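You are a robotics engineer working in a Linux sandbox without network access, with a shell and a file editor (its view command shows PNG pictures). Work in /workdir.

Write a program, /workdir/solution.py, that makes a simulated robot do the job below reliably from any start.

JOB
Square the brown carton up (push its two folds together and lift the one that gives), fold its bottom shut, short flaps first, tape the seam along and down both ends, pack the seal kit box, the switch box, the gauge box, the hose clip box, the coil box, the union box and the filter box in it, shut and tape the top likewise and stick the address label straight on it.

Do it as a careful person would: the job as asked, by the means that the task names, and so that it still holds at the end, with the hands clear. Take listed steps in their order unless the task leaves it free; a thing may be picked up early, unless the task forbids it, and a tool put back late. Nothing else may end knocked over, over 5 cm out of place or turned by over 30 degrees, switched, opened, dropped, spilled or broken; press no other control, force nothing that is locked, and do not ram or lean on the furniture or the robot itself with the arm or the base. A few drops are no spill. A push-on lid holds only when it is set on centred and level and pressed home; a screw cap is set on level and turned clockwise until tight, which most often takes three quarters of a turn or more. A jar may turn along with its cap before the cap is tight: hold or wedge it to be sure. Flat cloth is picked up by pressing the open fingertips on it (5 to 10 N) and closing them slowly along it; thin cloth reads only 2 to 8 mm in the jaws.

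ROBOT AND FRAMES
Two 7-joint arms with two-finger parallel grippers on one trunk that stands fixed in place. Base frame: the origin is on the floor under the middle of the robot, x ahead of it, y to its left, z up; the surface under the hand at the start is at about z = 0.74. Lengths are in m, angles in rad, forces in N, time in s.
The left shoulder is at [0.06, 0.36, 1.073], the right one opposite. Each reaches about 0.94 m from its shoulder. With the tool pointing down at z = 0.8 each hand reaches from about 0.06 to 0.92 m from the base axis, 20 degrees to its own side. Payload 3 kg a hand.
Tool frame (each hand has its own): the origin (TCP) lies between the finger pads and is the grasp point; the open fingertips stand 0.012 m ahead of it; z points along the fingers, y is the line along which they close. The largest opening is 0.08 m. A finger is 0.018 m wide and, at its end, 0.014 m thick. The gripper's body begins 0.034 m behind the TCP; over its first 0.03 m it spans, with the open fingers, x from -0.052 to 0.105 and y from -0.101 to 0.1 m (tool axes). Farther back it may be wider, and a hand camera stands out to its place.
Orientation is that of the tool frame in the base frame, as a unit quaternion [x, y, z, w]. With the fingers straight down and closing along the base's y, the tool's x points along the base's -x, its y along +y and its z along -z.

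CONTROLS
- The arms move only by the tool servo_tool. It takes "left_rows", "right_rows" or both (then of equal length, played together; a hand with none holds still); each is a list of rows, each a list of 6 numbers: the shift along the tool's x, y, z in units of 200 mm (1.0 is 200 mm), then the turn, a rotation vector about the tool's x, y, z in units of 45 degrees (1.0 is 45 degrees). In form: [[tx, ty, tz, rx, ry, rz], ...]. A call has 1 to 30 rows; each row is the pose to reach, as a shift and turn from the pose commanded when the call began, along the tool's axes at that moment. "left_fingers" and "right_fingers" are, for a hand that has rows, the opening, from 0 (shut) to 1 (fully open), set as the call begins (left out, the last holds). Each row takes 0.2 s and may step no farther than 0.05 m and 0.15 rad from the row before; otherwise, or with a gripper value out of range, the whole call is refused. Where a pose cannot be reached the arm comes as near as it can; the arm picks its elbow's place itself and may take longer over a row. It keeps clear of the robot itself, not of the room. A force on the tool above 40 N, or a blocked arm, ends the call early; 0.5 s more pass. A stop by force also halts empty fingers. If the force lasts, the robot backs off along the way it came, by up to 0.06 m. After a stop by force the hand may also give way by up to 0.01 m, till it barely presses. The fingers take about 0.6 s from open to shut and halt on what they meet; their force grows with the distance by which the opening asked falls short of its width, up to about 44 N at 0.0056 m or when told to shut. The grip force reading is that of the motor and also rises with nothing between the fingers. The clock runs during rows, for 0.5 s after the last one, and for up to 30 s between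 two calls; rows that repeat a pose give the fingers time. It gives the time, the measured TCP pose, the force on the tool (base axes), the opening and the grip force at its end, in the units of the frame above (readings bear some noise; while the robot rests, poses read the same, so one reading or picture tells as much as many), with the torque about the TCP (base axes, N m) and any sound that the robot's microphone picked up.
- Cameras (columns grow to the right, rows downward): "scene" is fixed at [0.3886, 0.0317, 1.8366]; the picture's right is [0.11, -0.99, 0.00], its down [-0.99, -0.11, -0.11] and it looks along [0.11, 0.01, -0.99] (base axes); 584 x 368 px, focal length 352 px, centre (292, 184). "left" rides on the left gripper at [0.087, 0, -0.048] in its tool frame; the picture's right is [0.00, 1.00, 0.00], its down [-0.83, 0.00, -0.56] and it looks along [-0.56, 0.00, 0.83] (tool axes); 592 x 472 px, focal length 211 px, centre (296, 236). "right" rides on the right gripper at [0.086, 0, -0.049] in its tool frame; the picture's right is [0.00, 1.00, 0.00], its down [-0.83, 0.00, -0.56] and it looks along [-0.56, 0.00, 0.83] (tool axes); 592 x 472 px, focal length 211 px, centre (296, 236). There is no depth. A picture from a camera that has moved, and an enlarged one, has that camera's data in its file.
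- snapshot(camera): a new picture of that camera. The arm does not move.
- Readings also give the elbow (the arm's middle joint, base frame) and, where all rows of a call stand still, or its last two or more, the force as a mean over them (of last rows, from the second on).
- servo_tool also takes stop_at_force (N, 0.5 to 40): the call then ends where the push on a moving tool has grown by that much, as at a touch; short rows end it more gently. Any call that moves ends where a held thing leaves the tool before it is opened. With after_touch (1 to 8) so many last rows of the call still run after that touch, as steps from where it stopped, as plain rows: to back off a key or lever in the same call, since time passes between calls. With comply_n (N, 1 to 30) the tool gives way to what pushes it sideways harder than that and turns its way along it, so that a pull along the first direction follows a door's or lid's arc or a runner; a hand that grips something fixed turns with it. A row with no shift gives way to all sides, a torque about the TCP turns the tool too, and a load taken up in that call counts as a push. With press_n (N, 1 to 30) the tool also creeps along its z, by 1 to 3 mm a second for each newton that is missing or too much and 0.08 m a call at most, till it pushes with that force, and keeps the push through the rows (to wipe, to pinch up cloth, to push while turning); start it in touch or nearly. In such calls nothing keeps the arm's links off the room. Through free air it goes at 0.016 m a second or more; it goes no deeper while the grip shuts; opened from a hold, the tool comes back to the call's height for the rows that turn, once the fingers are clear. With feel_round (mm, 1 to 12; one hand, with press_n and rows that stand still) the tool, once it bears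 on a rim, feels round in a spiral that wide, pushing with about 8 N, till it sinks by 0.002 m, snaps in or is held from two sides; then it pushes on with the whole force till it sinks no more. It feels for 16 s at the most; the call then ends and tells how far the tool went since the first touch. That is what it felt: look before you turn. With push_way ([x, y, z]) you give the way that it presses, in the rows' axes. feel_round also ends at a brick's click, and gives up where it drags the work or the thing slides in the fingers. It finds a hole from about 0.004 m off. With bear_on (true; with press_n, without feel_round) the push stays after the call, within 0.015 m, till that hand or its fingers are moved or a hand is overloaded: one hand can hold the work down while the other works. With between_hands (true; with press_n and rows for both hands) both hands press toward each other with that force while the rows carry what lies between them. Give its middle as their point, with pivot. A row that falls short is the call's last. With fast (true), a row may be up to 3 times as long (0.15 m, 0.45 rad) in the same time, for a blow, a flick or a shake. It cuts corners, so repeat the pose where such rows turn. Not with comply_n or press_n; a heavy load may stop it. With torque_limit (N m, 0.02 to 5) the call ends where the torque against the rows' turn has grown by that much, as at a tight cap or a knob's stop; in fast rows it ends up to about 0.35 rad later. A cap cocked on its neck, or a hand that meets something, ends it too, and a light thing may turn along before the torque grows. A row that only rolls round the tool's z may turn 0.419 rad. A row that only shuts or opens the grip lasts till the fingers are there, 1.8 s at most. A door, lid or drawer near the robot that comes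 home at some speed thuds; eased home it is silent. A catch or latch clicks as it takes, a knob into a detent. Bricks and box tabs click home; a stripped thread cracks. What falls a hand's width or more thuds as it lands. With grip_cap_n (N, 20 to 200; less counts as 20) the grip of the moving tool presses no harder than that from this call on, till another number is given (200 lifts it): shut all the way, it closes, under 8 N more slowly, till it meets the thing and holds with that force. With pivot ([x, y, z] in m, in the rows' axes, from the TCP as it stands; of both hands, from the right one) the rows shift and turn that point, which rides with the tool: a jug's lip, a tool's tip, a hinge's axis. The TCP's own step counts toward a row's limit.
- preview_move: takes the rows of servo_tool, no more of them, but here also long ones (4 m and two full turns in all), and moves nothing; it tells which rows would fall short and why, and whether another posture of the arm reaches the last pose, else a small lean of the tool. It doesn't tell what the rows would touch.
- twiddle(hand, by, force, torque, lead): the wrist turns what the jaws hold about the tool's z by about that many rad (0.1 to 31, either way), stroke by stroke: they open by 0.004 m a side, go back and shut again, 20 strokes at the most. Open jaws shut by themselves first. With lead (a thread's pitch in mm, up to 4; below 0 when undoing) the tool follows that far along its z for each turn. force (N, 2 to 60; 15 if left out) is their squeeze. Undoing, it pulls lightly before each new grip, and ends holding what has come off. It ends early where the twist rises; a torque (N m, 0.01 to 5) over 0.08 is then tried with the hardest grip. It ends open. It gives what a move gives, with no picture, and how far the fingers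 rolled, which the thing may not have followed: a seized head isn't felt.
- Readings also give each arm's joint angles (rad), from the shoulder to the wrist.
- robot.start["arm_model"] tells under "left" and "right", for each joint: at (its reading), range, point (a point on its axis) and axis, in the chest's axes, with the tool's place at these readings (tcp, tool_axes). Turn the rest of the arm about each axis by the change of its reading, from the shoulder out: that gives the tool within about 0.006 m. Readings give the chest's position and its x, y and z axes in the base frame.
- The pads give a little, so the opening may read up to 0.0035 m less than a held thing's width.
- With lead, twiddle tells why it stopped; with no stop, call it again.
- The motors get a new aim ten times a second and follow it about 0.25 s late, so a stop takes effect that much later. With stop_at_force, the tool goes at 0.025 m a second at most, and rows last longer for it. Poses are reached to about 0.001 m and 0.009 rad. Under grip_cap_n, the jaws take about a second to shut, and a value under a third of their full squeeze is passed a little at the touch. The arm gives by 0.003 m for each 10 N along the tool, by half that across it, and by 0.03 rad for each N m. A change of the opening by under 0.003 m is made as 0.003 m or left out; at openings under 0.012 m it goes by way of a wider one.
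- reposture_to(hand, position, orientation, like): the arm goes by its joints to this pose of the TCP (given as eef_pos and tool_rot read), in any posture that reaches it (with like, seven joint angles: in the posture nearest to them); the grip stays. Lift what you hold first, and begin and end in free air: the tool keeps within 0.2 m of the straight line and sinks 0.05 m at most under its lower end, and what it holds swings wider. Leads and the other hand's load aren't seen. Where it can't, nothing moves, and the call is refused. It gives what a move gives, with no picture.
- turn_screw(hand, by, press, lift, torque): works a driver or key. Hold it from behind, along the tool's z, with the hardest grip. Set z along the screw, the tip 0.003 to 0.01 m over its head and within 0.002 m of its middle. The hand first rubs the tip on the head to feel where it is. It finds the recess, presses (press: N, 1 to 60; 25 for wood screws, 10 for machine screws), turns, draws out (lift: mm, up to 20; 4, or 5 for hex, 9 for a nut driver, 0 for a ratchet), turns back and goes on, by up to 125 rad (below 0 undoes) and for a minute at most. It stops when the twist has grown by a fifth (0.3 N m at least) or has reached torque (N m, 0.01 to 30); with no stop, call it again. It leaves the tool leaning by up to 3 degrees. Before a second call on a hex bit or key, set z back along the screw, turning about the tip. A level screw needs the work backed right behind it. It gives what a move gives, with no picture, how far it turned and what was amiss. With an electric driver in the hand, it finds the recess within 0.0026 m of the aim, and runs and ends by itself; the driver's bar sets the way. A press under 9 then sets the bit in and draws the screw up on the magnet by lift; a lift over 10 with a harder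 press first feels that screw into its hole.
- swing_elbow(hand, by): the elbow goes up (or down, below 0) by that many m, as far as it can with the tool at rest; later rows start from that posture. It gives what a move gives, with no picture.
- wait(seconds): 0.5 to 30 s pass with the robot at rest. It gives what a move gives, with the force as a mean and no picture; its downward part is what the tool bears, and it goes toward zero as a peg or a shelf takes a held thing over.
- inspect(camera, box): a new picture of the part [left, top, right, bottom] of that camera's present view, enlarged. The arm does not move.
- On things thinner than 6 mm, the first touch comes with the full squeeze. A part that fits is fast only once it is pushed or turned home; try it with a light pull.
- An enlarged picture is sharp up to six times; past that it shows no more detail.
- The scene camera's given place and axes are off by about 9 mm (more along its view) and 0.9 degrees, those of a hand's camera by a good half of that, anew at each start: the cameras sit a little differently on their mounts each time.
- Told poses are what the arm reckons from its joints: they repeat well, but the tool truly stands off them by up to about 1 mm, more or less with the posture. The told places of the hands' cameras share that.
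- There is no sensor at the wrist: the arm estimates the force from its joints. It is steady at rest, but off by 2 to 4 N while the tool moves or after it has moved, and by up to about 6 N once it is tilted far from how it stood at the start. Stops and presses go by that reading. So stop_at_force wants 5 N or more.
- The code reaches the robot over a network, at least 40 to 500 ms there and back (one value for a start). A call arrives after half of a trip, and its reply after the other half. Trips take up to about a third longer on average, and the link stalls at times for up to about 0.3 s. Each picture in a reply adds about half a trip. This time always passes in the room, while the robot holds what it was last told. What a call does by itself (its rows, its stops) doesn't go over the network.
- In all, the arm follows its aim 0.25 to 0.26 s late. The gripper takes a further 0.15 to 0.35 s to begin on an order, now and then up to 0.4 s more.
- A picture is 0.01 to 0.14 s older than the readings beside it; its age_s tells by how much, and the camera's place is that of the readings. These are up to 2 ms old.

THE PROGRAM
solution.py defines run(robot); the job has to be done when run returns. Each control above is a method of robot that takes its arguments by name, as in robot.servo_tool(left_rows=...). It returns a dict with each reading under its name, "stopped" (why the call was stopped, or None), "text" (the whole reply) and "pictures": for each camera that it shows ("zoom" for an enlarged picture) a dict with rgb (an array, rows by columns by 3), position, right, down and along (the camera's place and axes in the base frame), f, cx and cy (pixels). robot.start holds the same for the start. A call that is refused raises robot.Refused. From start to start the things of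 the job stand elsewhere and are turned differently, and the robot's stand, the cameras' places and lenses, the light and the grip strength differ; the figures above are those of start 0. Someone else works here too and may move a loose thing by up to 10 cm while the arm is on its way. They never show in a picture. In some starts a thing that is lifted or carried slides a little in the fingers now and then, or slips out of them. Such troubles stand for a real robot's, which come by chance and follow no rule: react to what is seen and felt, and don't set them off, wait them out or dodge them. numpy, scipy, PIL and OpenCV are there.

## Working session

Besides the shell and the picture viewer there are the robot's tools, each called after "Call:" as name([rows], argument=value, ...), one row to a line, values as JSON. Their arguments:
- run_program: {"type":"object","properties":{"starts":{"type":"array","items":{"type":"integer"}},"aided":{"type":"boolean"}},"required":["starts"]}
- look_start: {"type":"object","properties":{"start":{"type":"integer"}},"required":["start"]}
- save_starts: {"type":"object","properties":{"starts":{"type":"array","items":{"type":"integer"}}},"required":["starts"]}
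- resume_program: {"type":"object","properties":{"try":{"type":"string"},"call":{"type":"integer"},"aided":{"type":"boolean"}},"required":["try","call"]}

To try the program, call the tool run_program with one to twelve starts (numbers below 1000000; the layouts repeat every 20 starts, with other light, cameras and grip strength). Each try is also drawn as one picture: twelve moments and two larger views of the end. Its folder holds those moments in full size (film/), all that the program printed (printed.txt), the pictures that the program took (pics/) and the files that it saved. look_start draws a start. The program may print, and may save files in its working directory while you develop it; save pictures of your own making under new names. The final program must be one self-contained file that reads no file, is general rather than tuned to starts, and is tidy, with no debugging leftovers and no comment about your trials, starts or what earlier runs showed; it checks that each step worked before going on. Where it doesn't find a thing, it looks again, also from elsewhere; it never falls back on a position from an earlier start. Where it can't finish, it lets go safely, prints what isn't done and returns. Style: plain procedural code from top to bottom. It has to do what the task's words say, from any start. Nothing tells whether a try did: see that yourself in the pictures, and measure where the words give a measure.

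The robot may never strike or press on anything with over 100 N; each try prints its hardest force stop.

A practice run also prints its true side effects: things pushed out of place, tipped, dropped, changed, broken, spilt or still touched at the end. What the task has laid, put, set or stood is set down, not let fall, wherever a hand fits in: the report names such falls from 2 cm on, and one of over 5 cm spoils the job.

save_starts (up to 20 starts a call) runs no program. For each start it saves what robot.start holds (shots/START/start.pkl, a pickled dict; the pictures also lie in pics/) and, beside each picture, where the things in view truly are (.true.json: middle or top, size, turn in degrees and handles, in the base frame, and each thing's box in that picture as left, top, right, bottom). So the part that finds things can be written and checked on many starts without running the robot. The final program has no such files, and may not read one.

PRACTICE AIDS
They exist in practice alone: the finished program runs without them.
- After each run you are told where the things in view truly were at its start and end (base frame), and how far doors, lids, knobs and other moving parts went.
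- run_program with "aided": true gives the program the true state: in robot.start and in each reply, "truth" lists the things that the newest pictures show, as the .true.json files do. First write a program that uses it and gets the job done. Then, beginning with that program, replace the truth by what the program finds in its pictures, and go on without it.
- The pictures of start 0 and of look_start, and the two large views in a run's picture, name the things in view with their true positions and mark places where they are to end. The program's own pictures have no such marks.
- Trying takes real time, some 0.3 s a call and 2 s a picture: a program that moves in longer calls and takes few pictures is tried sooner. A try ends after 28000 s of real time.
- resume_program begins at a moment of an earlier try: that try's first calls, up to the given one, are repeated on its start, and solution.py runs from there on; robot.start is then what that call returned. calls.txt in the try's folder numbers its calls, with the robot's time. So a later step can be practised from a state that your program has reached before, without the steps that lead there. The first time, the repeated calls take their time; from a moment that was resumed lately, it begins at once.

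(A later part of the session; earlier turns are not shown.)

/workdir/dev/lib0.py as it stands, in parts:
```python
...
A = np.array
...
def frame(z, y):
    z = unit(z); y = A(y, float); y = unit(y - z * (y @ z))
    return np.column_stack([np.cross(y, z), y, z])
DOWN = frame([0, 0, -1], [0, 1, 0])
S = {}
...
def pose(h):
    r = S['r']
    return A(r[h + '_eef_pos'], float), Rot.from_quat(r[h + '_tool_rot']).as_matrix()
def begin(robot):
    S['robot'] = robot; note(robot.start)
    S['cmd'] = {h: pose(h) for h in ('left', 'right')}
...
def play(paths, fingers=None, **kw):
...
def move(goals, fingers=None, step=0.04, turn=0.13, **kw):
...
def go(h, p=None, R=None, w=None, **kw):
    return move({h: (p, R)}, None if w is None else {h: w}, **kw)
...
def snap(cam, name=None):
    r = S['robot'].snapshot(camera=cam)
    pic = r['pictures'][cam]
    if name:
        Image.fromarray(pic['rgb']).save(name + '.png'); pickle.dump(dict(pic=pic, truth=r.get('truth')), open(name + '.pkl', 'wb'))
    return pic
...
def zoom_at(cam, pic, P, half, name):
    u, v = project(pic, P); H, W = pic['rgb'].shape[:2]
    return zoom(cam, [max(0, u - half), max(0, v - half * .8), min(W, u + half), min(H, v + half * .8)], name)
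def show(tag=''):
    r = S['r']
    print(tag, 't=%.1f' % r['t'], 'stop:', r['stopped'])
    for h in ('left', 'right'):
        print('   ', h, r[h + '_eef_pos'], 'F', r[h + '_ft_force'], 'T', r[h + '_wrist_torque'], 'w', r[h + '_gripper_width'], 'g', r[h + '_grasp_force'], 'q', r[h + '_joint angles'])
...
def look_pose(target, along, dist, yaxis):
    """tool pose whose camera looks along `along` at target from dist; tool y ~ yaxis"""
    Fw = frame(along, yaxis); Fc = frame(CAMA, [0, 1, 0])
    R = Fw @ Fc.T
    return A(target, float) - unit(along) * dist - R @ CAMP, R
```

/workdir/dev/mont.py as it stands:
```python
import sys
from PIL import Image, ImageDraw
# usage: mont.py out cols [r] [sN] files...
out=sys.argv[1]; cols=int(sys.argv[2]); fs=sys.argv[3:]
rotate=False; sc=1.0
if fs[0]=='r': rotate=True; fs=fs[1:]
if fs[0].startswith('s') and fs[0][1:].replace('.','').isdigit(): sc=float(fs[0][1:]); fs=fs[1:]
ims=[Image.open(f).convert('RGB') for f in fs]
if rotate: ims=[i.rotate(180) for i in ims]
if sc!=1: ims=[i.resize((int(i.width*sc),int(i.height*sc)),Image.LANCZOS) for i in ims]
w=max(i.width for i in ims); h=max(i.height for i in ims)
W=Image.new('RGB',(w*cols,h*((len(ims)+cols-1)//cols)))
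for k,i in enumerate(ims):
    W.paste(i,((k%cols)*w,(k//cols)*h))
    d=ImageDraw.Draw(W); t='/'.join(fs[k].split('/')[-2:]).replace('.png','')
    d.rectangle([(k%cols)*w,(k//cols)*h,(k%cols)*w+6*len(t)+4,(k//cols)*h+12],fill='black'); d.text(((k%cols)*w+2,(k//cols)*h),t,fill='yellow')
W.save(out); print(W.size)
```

View /workdir/tmp/a.png

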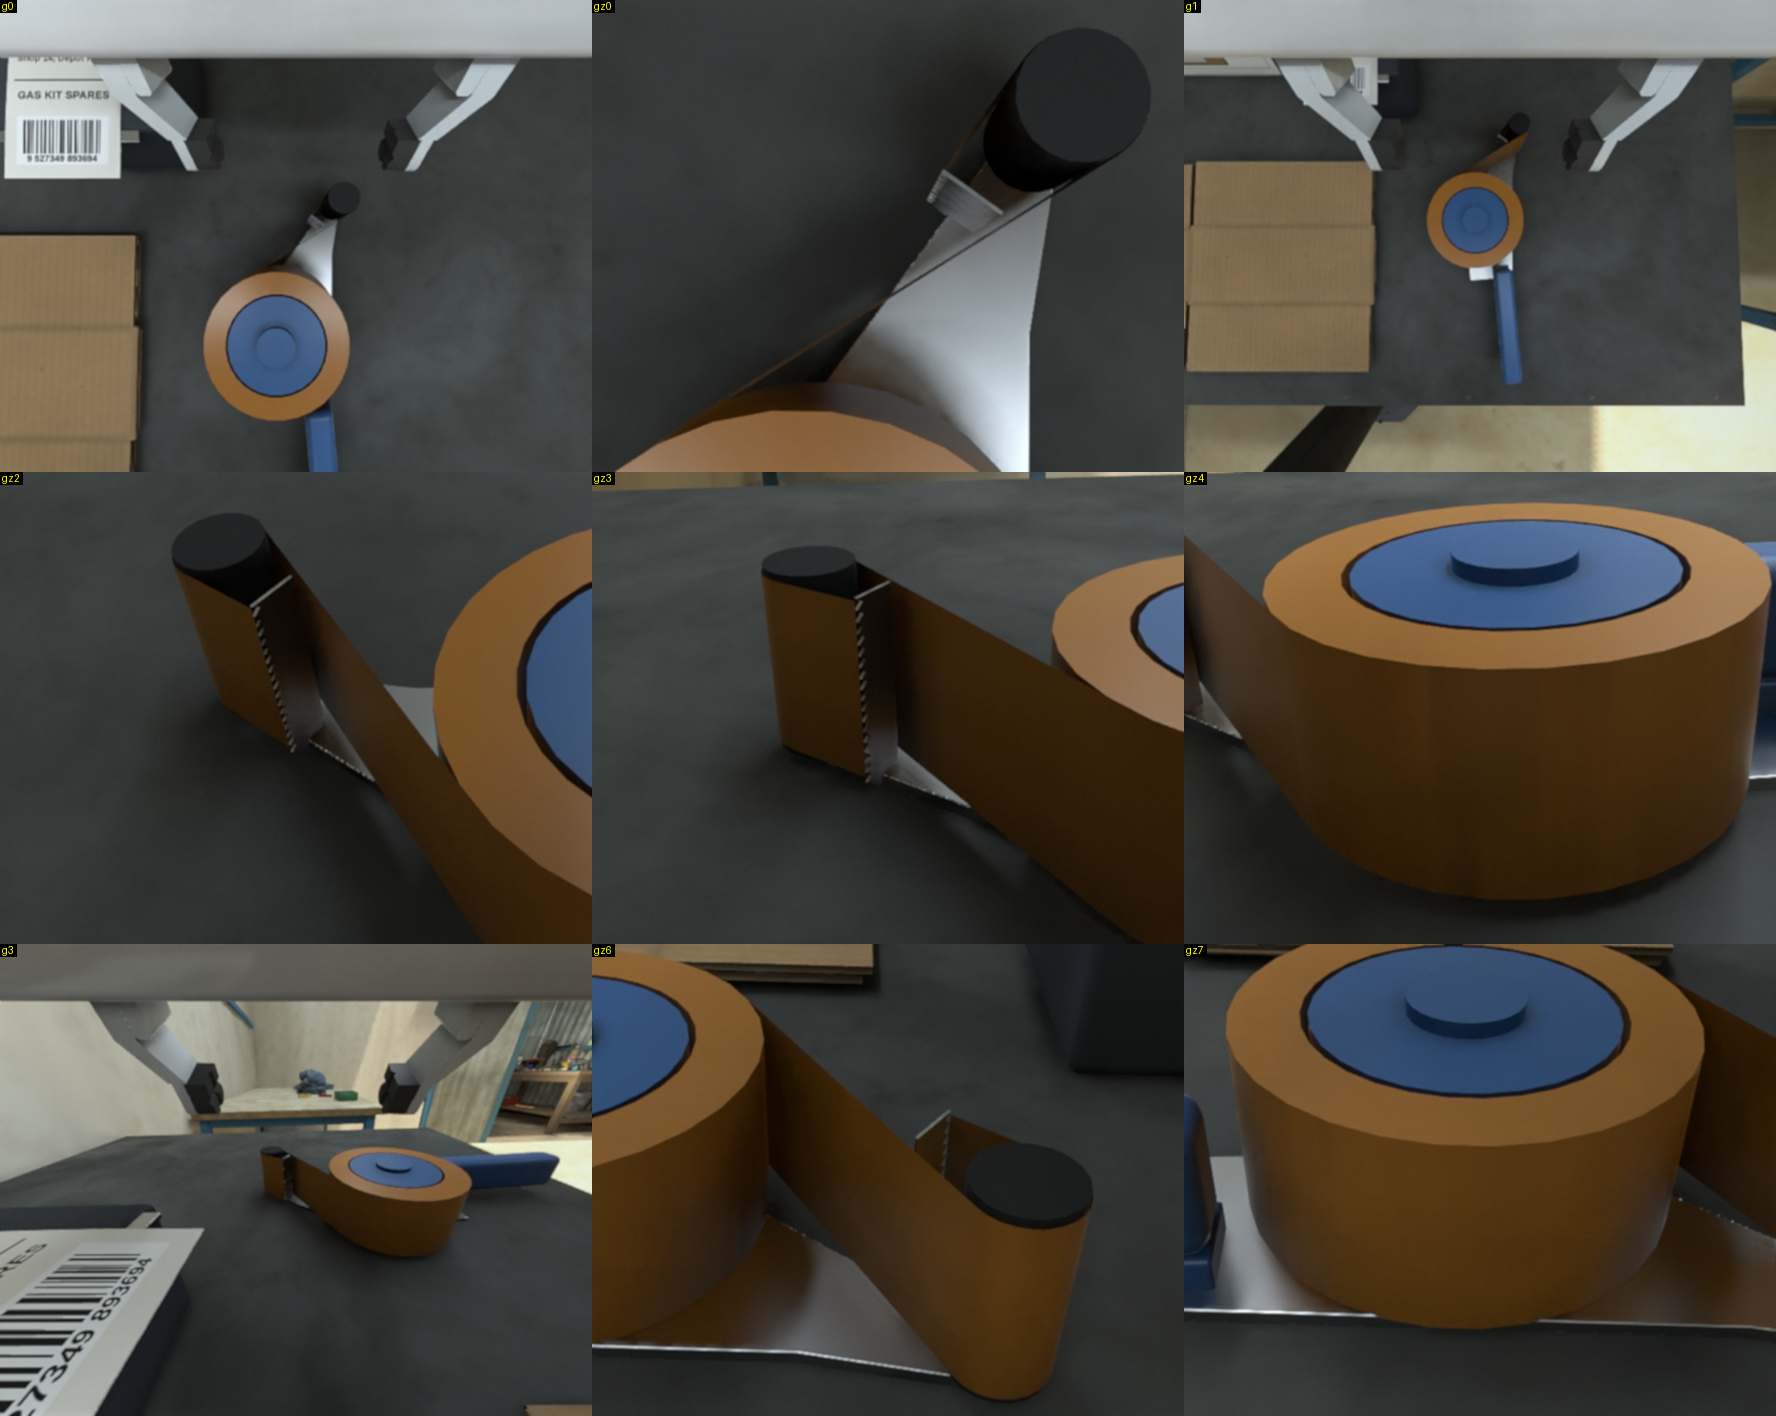

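View /workdir/tmp/b.png

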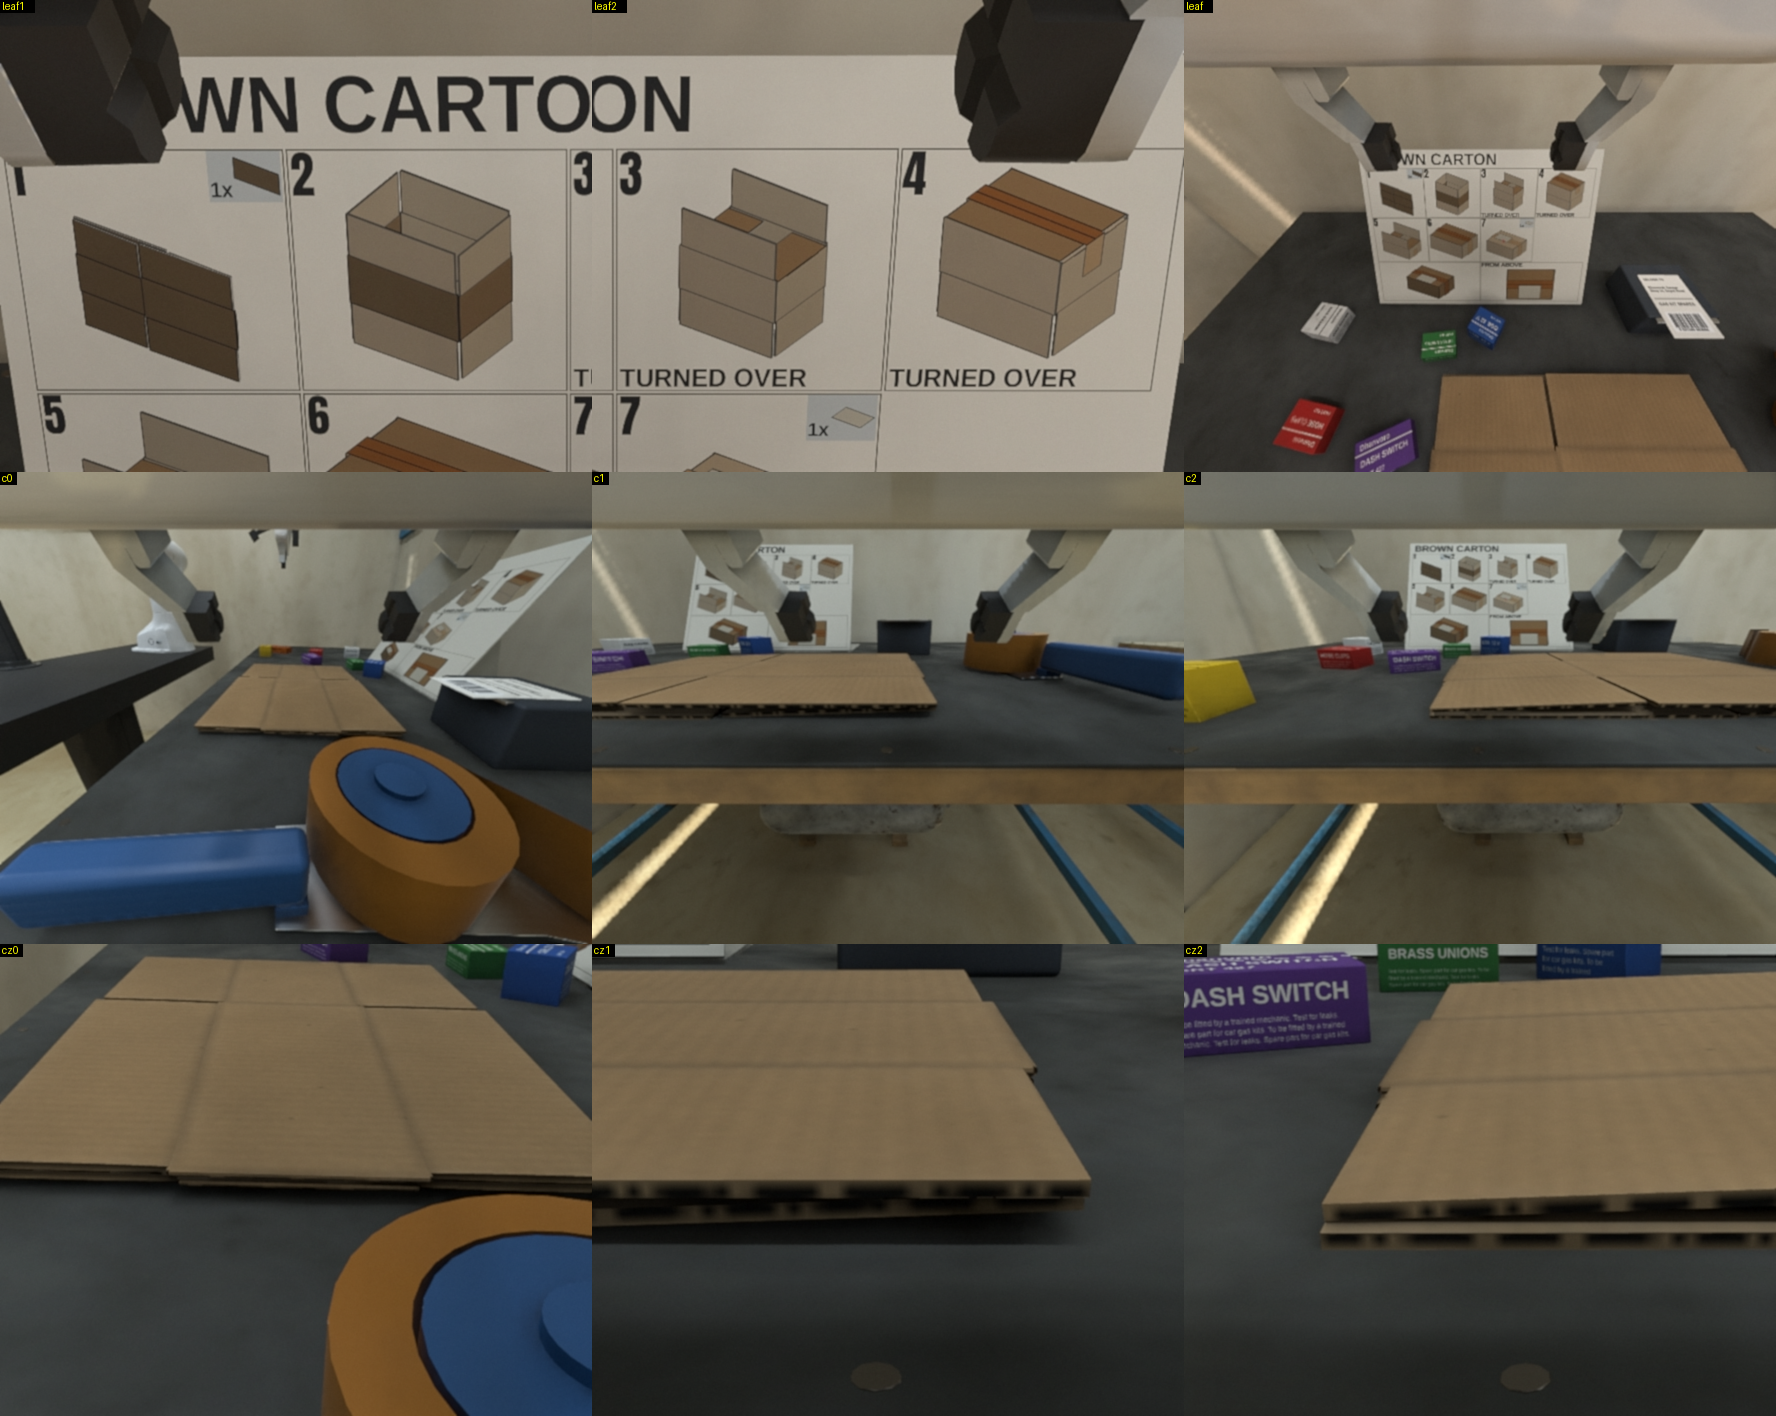

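```bash
cd /workdir
cat >> dev/lib0.py <<'EOF'
def truth(r=None):
    r = r or S['r']
    return {t['name']: t for t in (r.get('truth') or [])}
def carton_state(tag='', r=None):
    T = truth(r)
    c = T.get('brown carton')
    s = ' '.join(''.join(w[0] for w in n.split()[2:]) + '=%.0f' % t['now'] for n, t in sorted(T.items()) if 'now' in t)
    print(tag, 'carton', c and (c['centre'], c['yaw'], c['tilt']), s)
def brief(tag=''):
    r = S['r']
    print(tag, 't=%.1f' % r['t'], r['stopped'] or '', 'L', r['left_eef_pos'], r['left_ft_force'], 'R', r['right_eef_pos'], r['right_ft_force'], [v for k, v in r.items() if 'sound' in k] or '')
EOF
cat > dev/p3.py <<'EOF'
def run(robot):
    begin(robot)
    RL = frame([0,0,-1],[1,0,0])   # x_tool = y x z
    print(RL)
    RR = RL.copy()
    if RL[1,0] < 0: RL = frame([0,0,-1],[-1,0,0]); RR = RL.copy()
    move({'left': ([0.55,0.125,0.85], RL), 'right': ([0.56,-0.325,0.85], RR)}, {'left':0.0,'right':0.0})
    show()
    move({'left': ([0.55,0.1155,0.755], RL), 'right': ([0.56,-0.325,0.755], RR)}, step=0.02)
    brief('down'); carton_state()
    go('right', [0.56,-0.300,0.755], stop_at_force=8, step=0.003)
    brief('touch'); carton_state(); print(S['r']['text'])
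    snap('scene','s0'); carton_state()
    y0 = pose('right')[0][1]
    for a0,a1 in [(2,10),(10,20),(20,40),(40,60)]:
        path=[(A([0.56, y0+0.17*(np.cos(np.radians(2))-np.cos(np.radians(a))), 0.755+0.17*(np.sin(np.radians(a))-np.sin(np.radians(2)))]), RR) for a in np.linspace(a0,a1,6)[1:]]
        play({'right':path+[path[-1]]*2})
        brief(f'a={a1}'); carton_state()
        snap('scene',f's{a1}'); carton_state()
    p=pose('right')[0]
    go('right', p+[0,-0.03,0], step=0.005); brief('back'); snap('scene','s61'); carton_state()
    go('right', p+[0,-0.09,0], step=0.005); brief('back'); snap('scene','s62'); carton_state()
    robot.wait(seconds=10); snap('scene','s63'); carton_state()
EOF
cat dev/lib0.py dev/p3.py > solution.py
```

```text
(no output)
```

Call:
run_program(starts=[6], aided=true)

```text
start 6: the program ran to its end; ended at 33 s after 18 calls; force stops 0; side effects: none; picture: runs/005_start6/film.png
truly, at the start (base frame, m): brown carton middle [0.56, -0.015, 0.742], turned -90.0 degrees; seal kit box middle [0.486, 0.382, 0.752], turned 154.0 degrees; brown carton inside top [0.515, -0.015, 0.828], turned -90.0 degrees; switch box middle [0.606, 0.164, 0.754], turned -69.0 degrees; gauge box middle [0.777, 0.327, 0.758], turned 170.0 degrees; hose clip box middle [0.631, 0.281, 0.755], turned 81.0 degrees; coil box middle [0.767, 0.029, 0.76], turned 60.0 degrees; union box middle [0.738, 0.112, 0.753], turned 97.0 degrees; filter box middle [0.439, 0.289, 0.759], turned 90.0 degrees; address label middle [0.79, -0.3, 0.815], turned -90.0 degrees; brown carton back top flap middle [0.654, -0.185, 0.752], turned to 0.0 degrees (shut 90.0, open 0.0); brown carton back wall middle [0.56, -0.185, 0.752], turned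 to 178.0 degrees (shut 90.0, open 0.0); brown carton back bottom flap middle [0.466, -0.185, 0.752], turned to 0.0 degrees (shut 90.0, open 0.0); label feeder middle [0.816, -0.3, 0.777], turned -90.0 degrees; blue tape gun middle [0.579, -0.453, 0.769], turned 5.0 degrees; brown carton front top flap middle [0.654, -0.015, 0.742], turned to 0.0 degrees (shut 90.0, open 0.0)
truly, at the end (base frame, m): brown carton middle [0.56, -0.01, 0.742], turned -90.0 degrees; seal kit box middle [0.486, 0.382, 0.752], turned 154.0 degrees; brown carton inside top [0.516, -0.01, 0.828], turned -90.0 degrees; switch box middle [0.606, 0.164, 0.754], turned -69.0 degrees; gauge box middle [0.777, 0.327, 0.758], turned 170.0 degrees; hose clip box middle [0.631, 0.281, 0.755], turned 81.0 degrees; coil box middle [0.767, 0.029, 0.76], turned 60.0 degrees; union box middle [0.738, 0.112, 0.753], turned 97.0 degrees; filter box middle [0.439, 0.289, 0.759], turned 90.0 degrees; address label middle [0.79, -0.3, 0.815], turned -90.0 degrees; brown carton left wall middle [0.56, 0.025, 0.749], turned to 2.0 degrees (shut 90.0, open 0.0); brown carton left bottom flap middle [0.47, 0.025, 0.749], turned to 0.0 degrees (shut 90.0, open 0.0); brown carton left top flap middle [0.65, 0.025, 0.749], turned to 0.0 degrees (shut 90.0, open 0.0); brown carton front bottom flap middle [0.466, -0.01, 0.742], turned to 0.0 degrees (shut 90.0, open 0.0); brown carton front top flap middle [0.654, -0.01, 0.742], turned to 0.0 degrees (shut 90.0, open 0.0); blue tape gun middle [0.579, -0.453, 0.769], turned 5.0 degrees
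truly, parts that move: brown carton back top flap turns from 90 (shut) to 0 (open) degrees: 0 at the start, 0 to 0 on the way, 0 at the end; brown carton back wall turns from 90 (shut) to 0 (open) degrees: 178 at the start, 178 to 178 on the way, 178 at the end; brown carton back bottom flap turns from 90 (shut) to 0 (open) degrees: 0 at the start, 0 to 0 on the way, 0 at the end; brown carton front top flap turns from 90 (shut) to 0 (open) degrees: 0 at the start, 0 to 0 on the way, 0 at the end; brown carton left wall turns from 90 (shut) to 0 (open) degrees: 2 at the start, 2 to 2 on the way, 2 at the end; brown carton left bottom flap turns from 90 (shut) to 0 (open) degrees: 0 at the start, 0 to 0 on the way, 0 at the end; brown carton left top flap turns from 90 (shut) to 0 (open) degrees: 0 at the start, 0 to 0 on the way, 0 at the end; brown carton front bottom flap turns from 90 (shut) to 0 (open) degrees: 0 at the start, 0 to 0 on the way, 0 at the end
.742], -90.0, 0) bw=178 fbf=0 lbf=0 ltf=0 lw=2
t: 7.1
left_eef_pos: [0.5497, 0.1183, 0.7544]
left_tool_rot: [0.708, 0.706, 0.0, 0.0]
left_ft_force: [-0.5, 0.5, -1.1]
left_wrist_torque: [-0.11, -0.07, 0.14]
left_gripper_width: 0.0
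left_grasp_force: 35.1
left_joint angles: [0.253, 0.597, 0.175, 2.183, -0.265, 0.38, -0.929]
left_elbow: [0.2939, 0.285, 1.2879]
right_eef_pos: [0.5599, -0.3096, 0.7547]
right_tool_rot: [0.707, 0.707, 0.001, -0.002]
right_ft_force: [-2.8, -0.1, 2.4]
right_wrist_torque: [-0.31, -0.18, 0.0]
right_gripper_width: 0.0
right_grasp_force: 34.5
right_joint angles: [0.166, 0.517, -0.051, 2.34, 0.101, 0.288, 1.595]
right_elbow: [0.2852, -0.326, 1.3068]
right joints allow a turn about the tool's z of: [1.222, -6.109]
chest position: [0.0, -0.0, 1.0732]
chest axes: [[1.0, 0.0, 0.0], [0.0, 1.0, 0.0], [0.0, 0.0, 1.0]]
stopped in row 8 (right hand): the force on the tool changed by as much as was asked; the commanded pose now lies on the row's line, as far along as the tool got
 carton ([0.56, -0.01, 0.742], -90.0, 0) bw=178 fbf=0 lbf=0 ltf=0 lw=2
a=10 t=9.5  L [0.5497, 0.1181, 0.7543] [-0.1, -0.1, -1.5] R [0.5595, -0.307, 0.779] [-0.5, 0.9, 0.4] 
 carton ([0.56, -0.01, 0.742], -90.0, 0) bw=178 fbf=0 lbf=0 ltf=0 lw=2
 carton ([0.56, -0.01, 0.742], -90.0, 0) bw=178 fbf=0 lbf=0 ltf=0 lw=2
a=20 t=11.8  L [0.5497, 0.1181, 0.7543] [0.1, -0.1, -1.4] R [0.5594, -0.299, 0.8076] [-0.7, 0.3, 1.3] 
 carton ([0.56, -0.01, 0.742], -90.0, 0) bw=178 fbf=0 lbf=0 ltf=0 lw=2
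 carton ([0.56, -0.01, 0.742], -90.0, 0) bw=178 fbf=0 lbf=0 ltf=0 lw=2
a=40 t=14.2  L [0.5497, 0.1182, 0.7543] [0.1, 0.0, -1.1] R [0.5593, -0.2696, 0.858] [-0.4, 0.5, -0.1] 
 carton ([0.56, -0.01, 0.742], -90.0, 0) bw=178 fbf=0 ftf=0 lbf=0 ltf=0 lw=2
 carton ([0.56, -0.01, 0.742], -90.0, 0) bw=178 fbf=0 ftf=0 lbf=0 ltf=0 lw=2
a=60 t=16.5  L [0.5497, 0.1182, 0.7543] [0.3, 0.0, -1.1] R [0.5599, -0.2247, 0.8962] [0.1, 0.0, 0.7] 
 carton ([0.56, -0.01, 0.742], -90.0, 0) bw=178 fbf=0 ftf=0 lbf=0 ltf=0 lw=2
 carton ([0.56, -0.01, 0.742], -90.0, 0) bw=178 fbf=0 ftf=0 lbf=0 ltf=0 lw=2
back t=18.6  L [0.5497, 0.1181, 0.7543] [0.2, 0.3, -1.7] R [0.5599, -0.2546, 0.8962] [0.0, 1.2, -0.4] 
 carton ([0.56, -0.01, 0.742], -90.0, 0) bw=178 fbf=0 ftf=0 lbf=0 ltf=0 lw=2
back t=21.9  L [0.5497, 0.1181, 0.7543] [0.3, 0.3, -1.8] R [0.5601, -0.3147, 0.8969] [-0.6, 1.7, 1.7] 
 carton ([0.56, -0.01, 0.742], -90.0, 0) fbf=0 ftf=0 lbf=0 ltf=0 lw=2
 carton ([0.56, -0.01, 0.742], -90.0, 0) fbf=0 ftf=0 lbf=0 ltf=0 lw=2
```

```bash
cd /workdir; head -12 runs/005_start6/printed.txt | cut -c1-250; cat > dev/p3.py <<'EOF'
def run(robot):
    begin(robot)
    RL = frame([0,0,-1],[1,0,0]); RR = RL.copy()
    move({'left': ([0.55,0.125,0.85], RL), 'right': ([0.56,-0.325,0.85], RR)}, {'left':0.0,'right':0.0})
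    move({'left': ([0.55,0.1155,0.755], RL), 'right': ([0.56,-0.325,0.755], RR)}, step=0.02)
    go('right', [0.56,-0.300,0.755], stop_at_force=8, step=0.003)
    y0 = pose('right')[0][1] + 0.006
    play({'right':[(A([0.56,y0,0.755]),RR)]*4}); brief('pre')
    for a0,a1 in [(2,5),(5,10),(10,20),(20,40),(40,60)]:
        path=[(A([0.56, y0+0.17*(np.cos(np.radians(2))-np.cos(np.radians(a))), 0.755+0.17*(np.sin(np.radians(a))-np.sin(np.radians(2)))]), RR) for a in np.linspace(a0,a1,6)[1:]]
        play({'right':path+[path[-1]]*2})
        brief(f'a={a1}'); carton_state()
    snap('scene','s60')
    p=pose('right')[0]
    go('right', p+[0,-0.03,0], step=0.005); brief('back'); carton_state()
    go('right', p+[0,-0.09,0], step=0.005); brief('back'); snap('scene','s62'); carton_state()
    robot.wait(seconds=10); snap('scene','s63'); carton_state()
EOF
cat dev/lib0.py dev/p3.py > solution.py
```

```text
[[-0.  1.  0.]
 [ 1.  0.  0.]
 [ 0.  0. -1.]]
 t=3.2 stop: None
    left [0.5502, 0.1246, 0.8498] F [-0.2, 1.2, 0.6] T [-0.17, 0.15, 0.17] w 0.0 g 34.4 q [0.187, 0.361, 0.251, 2.241, -0.168, 0.557, -1.014]
    right [0.5594, -0.3251, 0.8505] F [-0.3, 2.6, 1.5] T [-0.4, 0.12, 0.03] w 0.0 g 35.1 q [0.154, 0.257, -0.079, 2.396, 0.052, 0.49, 1.606]
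down t=4.8  L [0.5494, 0.1156, 0.7549] [-0.7, -0.8, -1.0] R [0.5601, -0.3247, 0.7545] [-0.4, 0.1, 0.8] 
 carton ([0.56, -0.015, 0.742], -90.0, 0) bw=178 fbf=0 lbf=0 ltf=0 lw=2
  off right stopped in row 8 (right hand): the force on the tool changed by as much as was asked; the commanded pose now lies on the row's line, as far along as the tool got [-0.0001 -0.0096 -0.0003] 0.004
touch t=7.1 stopped in row 8 (right hand): the force on the tool changed by as much as was asked; the commanded pose now lies on the row's line, as far along as the tool got L [0.5497, 0.1183, 0.7544] [-0.5, 0.5, -1.1] R [0.5599, -0.3096, 0.7547] [-2
 carton ([0.56, -0.01, 0.742], -90.0, 0) bw=178 fbf=0 lbf=0 ltf=0 lw=2
t: 7.1
```

Call:
run_program(starts=[6], aided=true)

```text
start 6: the program ran to its end; ended at 35 s after 15 calls; force stops 1, the hardest at 41 N; side effects: none; picture: runs/006_start6/film.png
truly, at the start (base frame, m): brown carton middle [0.56, -0.015, 0.742], turned -90.0 degrees; seal kit box middle [0.486, 0.382, 0.752], turned 154.0 degrees; brown carton inside top [0.515, -0.015, 0.828], turned -90.0 degrees; switch box middle [0.606, 0.164, 0.754], turned -69.0 degrees; gauge box middle [0.777, 0.327, 0.758], turned 170.0 degrees; hose clip box middle [0.631, 0.281, 0.755], turned 81.0 degrees; coil box middle [0.767, 0.029, 0.76], turned 60.0 degrees; union box middle [0.738, 0.112, 0.753], turned 97.0 degrees; filter box middle [0.439, 0.289, 0.759], turned 90.0 degrees; address label middle [0.79, -0.3, 0.815], turned -90.0 degrees; brown carton back top flap middle [0.654, -0.185, 0.752], turned to 0.0 degrees (shut 90.0, open 0.0); brown carton back wall middle [0.56, -0.185, 0.752], turned to 178.0 degrees (shut 90.0, open 0.0); brown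 carton back bottom flap middle [0.466, -0.185, 0.752], turned to 0.0 degrees (shut 90.0, open 0.0); label feeder middle [0.816, -0.3, 0.777], turned -90.0 degrees; blue tape gun middle [0.579, -0.453, 0.769], turned 5.0 degrees; brown carton front top flap middle [0.654, -0.015, 0.742], turned to 0.0 degrees (shut 90.0, open 0.0)
truly, at the end (base frame, m): brown carton middle [0.561, 0.004, 0.742], turned -90.0 degrees; seal kit box middle [0.486, 0.382, 0.752], turned 154.0 degrees; brown carton inside top [0.516, 0.004, 0.829], turned -90.0 degrees; switch box middle [0.606, 0.167, 0.754], turned -69.0 degrees; gauge box middle [0.777, 0.327, 0.758], turned 170.0 degrees; hose clip box middle [0.631, 0.281, 0.755], turned 81.0 degrees; coil box middle [0.767, 0.029, 0.76], turned 60.0 degrees; union box middle [0.738, 0.112, 0.753], turned 97.0 degrees; filter box middle [0.439, 0.289, 0.759], turned 90.0 degrees; address label middle [0.79, -0.3, 0.815], turned -90.0 degrees; brown carton left wall middle [0.561, 0.039, 0.749], turned to 2.0 degrees (shut 90.0, open 0.0); brown carton left bottom flap middle [0.471, 0.039, 0.748], turned to 0.2 degrees (shut 90.0, open 0.0); brown carton left top flap middle [0.651, 0.038, 0.748], turned to 0.2 degrees (shut 90.0, open 0.0); brown carton front bottom flap middle [0.467, 0.004, 0.742], turned to -0.0 degrees (shut 90.0, open 0.0); brown carton front top flap middle [0.655, 0.003, 0.742], turned to -0.0 degrees (shut 90.0, open 0.0); blue tape gun middle [0.579, -0.453, 0.769], turned 5.0 degrees
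truly, parts that move: brown carton back top flap turns from 90 (shut) to 0 (open) degrees: 0 at the start, 0 to 0 on the way, 0 at the end; brown carton back wall turns from 90 (shut) to 0 (open) degrees: 178 at the start, 178 to 178 on the way, 178 at the end; brown carton back bottom flap turns from 90 (shut) to 0 (open) degrees: 0 at the start, 0 to 0 on the way, 0 at the end; brown carton front top flap turns from 90 (shut) to 0 (open) degrees: 0 at the start, 0 to 0 on the way, -0 at the end; brown carton left wall turns from 90 (shut) to 0 (open) degrees: 2 at the start, 2 to 2 on the way, 2 at the end; brown carton left bottom flap turns from 90 (shut) to 0 (open) degrees: 0 at the start, 0 to 0.2 on the way, 0.2 at the end; brown carton left top flap turns from 90 (shut) to 0 (open) degrees: 0 at the start, 0 to 0.2 on the way, 0.2 at the end; brown carton front bottom flap turns from 90 (shut) to 0 (open) degrees: 0 at the start, 0 to 0 on the way, -0 at the end
  off right stopped in row 8 (right hand): the force on the tool changed by as much as was asked; the commanded pose now lies on the row's line, as far along as the tool got [ 0.     -0.0096  0.0001] 0.005
pre t=8.6  L [0.55, 0.1208, 0.7538] [-0.4, 6.2, -1.1] R [0.5595, -0.3066, 0.7555] [-0.2, -7.5, 2.2] 
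a=5 t=10.6  L [0.5499, 0.1212, 0.7538] [-0.6, 7.1, -0.9] R [0.5592, -0.306, 0.7635] [-0.9, -6.5, 0.4] 
 carton ([0.56, -0.007, 0.744], -90.0, 1) bw=178 fbf=0 lbf=0 ltf=0 lw=2
a=10 t=12.7  L [0.5501, 0.1217, 0.7537] [-0.6, 8.1, -0.7] R [0.5599, -0.305, 0.7784] [0.7, -8.1, 1.1] 
 carton ([0.561, -0.006, 0.748], -90.0, 3) bw=178 fbf=0 lbf=0 ltf=0 lw=2
a=20 t=14.7  L [0.5499, 0.1239, 0.7535] [-1.1, 12.7, -0.4] R [0.5594, -0.2998, 0.807] [-0.1, -14.4, -0.4] 
 carton ([0.561, -0.004, 0.757], -90.0, 7) bw=178 fbf=0 lbf=0 ltf=0 lw=2
  off right stopped in row 7 (right hand): the force on the tool passed its limit at 41 N (the readings are from after the stop); the commanded pose is now the measured one [ 0.0009 -0.0148  0.0028] 0.023
a=40 t=16.6 stopped in row 7 (right hand): the force on the tool passed its limit at 41 N (the readings are from after the stop); the commanded pose is now the measured one L [0.5507, 0.1322, 0.7534] [-0.6, 0.3, -1.8] R [0.5609, -0.2787, 0.8611] [-1.6, 1.2, -0.8] 
 carton ([0.561, 0.004, 0.742], -90.0, 0) bw=178 fbf=-0 ftf=-0 lbf=0 ltf=0 lw=2
a=60 t=18.6  L [0.5509, 0.1326, 0.7535] [-0.2, 0.0, -1.7] R [0.5602, -0.2196, 0.8964] [0.3, 1.9, 0.0] 
 carton ([0.561, 0.004, 0.742], -90.0, 0) bw=178 fbf=-0 ftf=-0 lbf=0 ltf=0 lw=2
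back t=20.9  L [0.551, 0.1326, 0.7535] [-0.1, 0.0, -1.6] R [0.5607, -0.2505, 0.8971] [1.6, 3.5, 2.4] 
 carton ([0.561, 0.004, 0.742], -90.0, 0) bw=178 fbf=-0 ftf=-0 lbf=0 ltf=0 lw=2
back t=23.9  L [0.551, 0.1326, 0.7535] [-0.2, 0.0, -1.6] R [0.5603, -0.3107, 0.8967] [-0.2, 3.5, 1.5] 
 carton ([0.561, 0.004, 0.742], -90.0, 0) fbf=-0 ftf=-0 lbf=0 ltf=0 lw=2
 carton ([0.561, 0.004, 0.742], -90.0, 0) fbf=-0 ftf=-0 lbf=0 ltf=0 lw=2
```

```bash
cd /workdir; cat > dev/p4.py <<'EOF'
def run(robot):
    begin(robot)
    T=A([0.52,0.05,1.0])
    p,R = look_pose(T+[0,0,0.02],[0,1,0],0.22,[-1,0,0])
    move({'left':(T+[0,0.1,0],DOWN),'right':(p,R)},{'left':0.0})
    go('left',T)
    pic=snap('right','h0'); zoom_at('right',pic,T+[0,0,0.005],45,'hz0')
    go('left',T+[0,0.05,0]); go('left',T+[0,0.05,0],frame([0,0,-1],[1,0,0])); go('left',T)
    pic=snap('right','h1'); zoom_at('right',pic,T+[0,0,0.005],45,'hz1')
    go('left',T,w=0.04); go('left',T);go('left',T)
    pic=snap('right','h2'); zoom_at('right',pic,T+[0,0,0.005],45,'hz2')
    show()
    p,R = look_pose(T+[0,0,0.1],[0,1,0],0.40,[-1,0,0])
    go('right',p,R)
    snap('right','h3')
    go('left',T,DOWN)
    snap('right','h4')
    show()
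EOF
cat dev/lib0.py dev/p4.py > solution.py
```

```text
(no output)
```

Call:
run_program(starts=[6], aided=true)

```text
start 6: the program ran to its end; ended at 21 s after 18 calls; force stops 0; side effects: none; picture: runs/007_start6/film.png
truly, at the start (base frame, m): brown carton middle [0.56, -0.015, 0.742], turned -90.0 degrees; seal kit box middle [0.486, 0.382, 0.752], turned 154.0 degrees; brown carton inside top [0.515, -0.015, 0.828], turned -90.0 degrees; switch box middle [0.606, 0.164, 0.754], turned -69.0 degrees; gauge box middle [0.777, 0.327, 0.758], turned 170.0 degrees; hose clip box middle [0.631, 0.281, 0.755], turned 81.0 degrees; coil box middle [0.767, 0.029, 0.76], turned 60.0 degrees; union box middle [0.738, 0.112, 0.753], turned 97.0 degrees; filter box middle [0.439, 0.289, 0.759], turned 90.0 degrees; address label middle [0.79, -0.3, 0.815], turned -90.0 degrees; brown carton back top flap middle [0.654, -0.185, 0.752], turned to 0.0 degrees (shut 90.0, open 0.0); brown carton back wall middle [0.56, -0.185, 0.752], turned to 178.0 degrees (shut 90.0, open 0.0); brown carton back bottom flap middle [0.466, -0.185, 0.752], turned to 0.0 degrees (shut 90.0, open 0.0); label feeder middle [0.816, -0.3, 0.777], turned -90.0 degrees; blue tape gun middle [0.579, -0.453, 0.769], turned 5.0 degrees; brown carton front top flap middle [0.654, -0.015, 0.742], turned to 0.0 degrees (shut 90.0, open 0.0)
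truly, at the end (base frame, m): brown carton middle [0.56, -0.015, 0.742], turned -90.0 degrees; seal kit box middle [0.486, 0.382, 0.752], turned 154.0 degrees; brown carton inside top [0.515, -0.015, 0.828], turned -90.0 degrees; switch box middle [0.606, 0.164, 0.754], turned -69.0 degrees; gauge box middle [0.777, 0.327, 0.758], turned 170.0 degrees; hose clip box middle [0.631, 0.281, 0.755], turned 81.0 degrees; coil box middle [0.767, 0.029, 0.76], turned 60.0 degrees; union box middle [0.738, 0.112, 0.753], turned 97.0 degrees; filter box middle [0.439, 0.289, 0.759], turned 90.0 degrees; address label middle [0.79, -0.3, 0.815], turned -90.0 degrees; brown carton left wall middle [0.56, 0.02, 0.749], turned to 2.0 degrees (shut 90.0, open 0.0); brown carton left bottom flap middle [0.47, 0.02, 0.749], turned to 0.0 degrees (shut 90.0, open 0.0); brown carton front bottom flap middle [0.466, -0.015, 0.742], turned to 0.0 degrees (shut 90.0, open 0.0); brown carton left top flap middle [0.65, 0.02, 0.749], turned to 0.0 degrees (shut 90.0, open 0.0); brown carton front top flap middle [0.654, -0.015, 0.742], turned to 0.0 degrees (shut 90.0, open 0.0); brown carton back wall middle [0.56, -0.185, 0.752], turned to 178.0 degrees (shut 90.0, open 0.0)
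truly, parts that move: brown carton back top flap turns from 90 (shut) to 0 (open) degrees: 0 at the start, 0 to 0 on the way, 0 at the end; brown carton back wall turns from 90 (shut) to 0 (open) degrees: 178 at the start, 178 to 178 on the way, 178 at the end; brown carton back bottom flap turns from 90 (shut) to 0 (open) degrees: 0 at the start, 0 to 0 on the way, 0 at the end; brown carton front top flap turns from 90 (shut) to 0 (open) degrees: 0 at the start, 0 to 0 on the way, 0 at the end; brown carton left wall turns from 90 (shut) to 0 (open) degrees: 2 at the start, 2 to 2 on the way, 2 at the end; brown carton left bottom flap turns from 90 (shut) to 0 (open) degrees: 0 at the start, 0 to 0 on the way, 0 at the end; brown carton front bottom flap turns from 90 (shut) to 0 (open) degrees: 0 at the start, 0 to 0 on the way, 0 at the end; brown carton left top flap turns from 90 (shut) to 0 (open) degrees: 0 at the start, 0 to 0 on the way, 0 at the end
 t=14.3 stop: None
    left [0.5201, 0.0501, 0.9995] F [0.0, 0.2, -1.7] T [-0.04, 0.05, 0.04] w 0.04 g 0.1 q [0.25, 0.108, 0.349, 2.135, -0.047, 0.909, -0.942]
    right [0.52, -0.0814, 1.0649] F [-1.0, 1.4, 0.9] T [-0.3, -0.14, -0.16] w 0.0801 g 0.0 q [0.368, -0.089, -0.038, 2.347, 1.246, 0.969, -2.054]
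 t=20.3 stop: None
    left [0.5201, 0.0504, 0.9994] F [1.1, -0.3, -2.0] T [-0.02, 0.22, 0.25] w 0.04 g 0.1 q [0.326, 0.103, 0.271, 2.14, -0.033, 0.901, 0.614]
    right [0.5193, -0.2619, 1.1445] F [-0.1, -0.2, 0.8] T [-0.09, 0.07, -0.14] w 0.0801 g 0.1 q [0.161, -0.25, -0.267, 2.3, 0.937, 1.353, -2.012]
```

```bash
cd /workdir; cat > dev/grid.py <<'EOF'
import sys,pickle,numpy as np,cv2
# grid.py in.pkl out.png origin(3) ax1(3) ax2(3) step n   -> overlay metric grid in a plane
def overlay(pk,o,a,b,step,n,sc=1.5,flip=True):
    pic=pickle.load(open(pk,'rb'))['pic']; im=cv2.resize(pic['rgb'],None,fx=sc,fy=sc,interpolation=cv2.INTER_CUBIC)
    def pr(P):
        d=np.array(P)-pic['position']; z=d@pic['along']
        return (int(round((pic['cx']+pic['f']*(d@pic['right'])/z)*sc)),int(round((pic['cy']+pic['f']*(d@pic['down'])/z)*sc)))
    o,a,b=map(np.array,(o,a,b)); ov=im.copy()
    for i in range(-n,n+1):
        c=(255,0,0) if i==0 else ((0,255,255) if i%5==0 else (0,200,0))
        cv2.line(ov,pr(o+a*i*step-b*n*step),pr(o+a*i*step+b*n*step),c,1); cv2.line(ov,pr(o+b*i*step-a*n*step),pr(o+b*i*step+a*n*step),c,1)
    im=cv2.addWeighted(ov,.5,im,.5,0)
    return im[::-1,::-1] if flip else im
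EOF
python3 -c "
import sys; sys.path.insert(0,'dev')
from grid import *
from PIL import Image
d='runs/007_start6/'
ims=[overlay(d+f+'.pkl',[0.52,0.05,1.0],[1,0,0],[0,0,1],s,n,1.2) for f,s,n in [('hz0',.005,10),('hz1',.005,10),('hz2',.005,10),('h2',.02,10),('h3',.02,15),('h4',.02,15)]]
Image.fromarray(np.vstack([np.hstack(ims[:3]),np.hstack(ims[3:])])).save('tmp/a.png')
"
```

```text
(no output)
```

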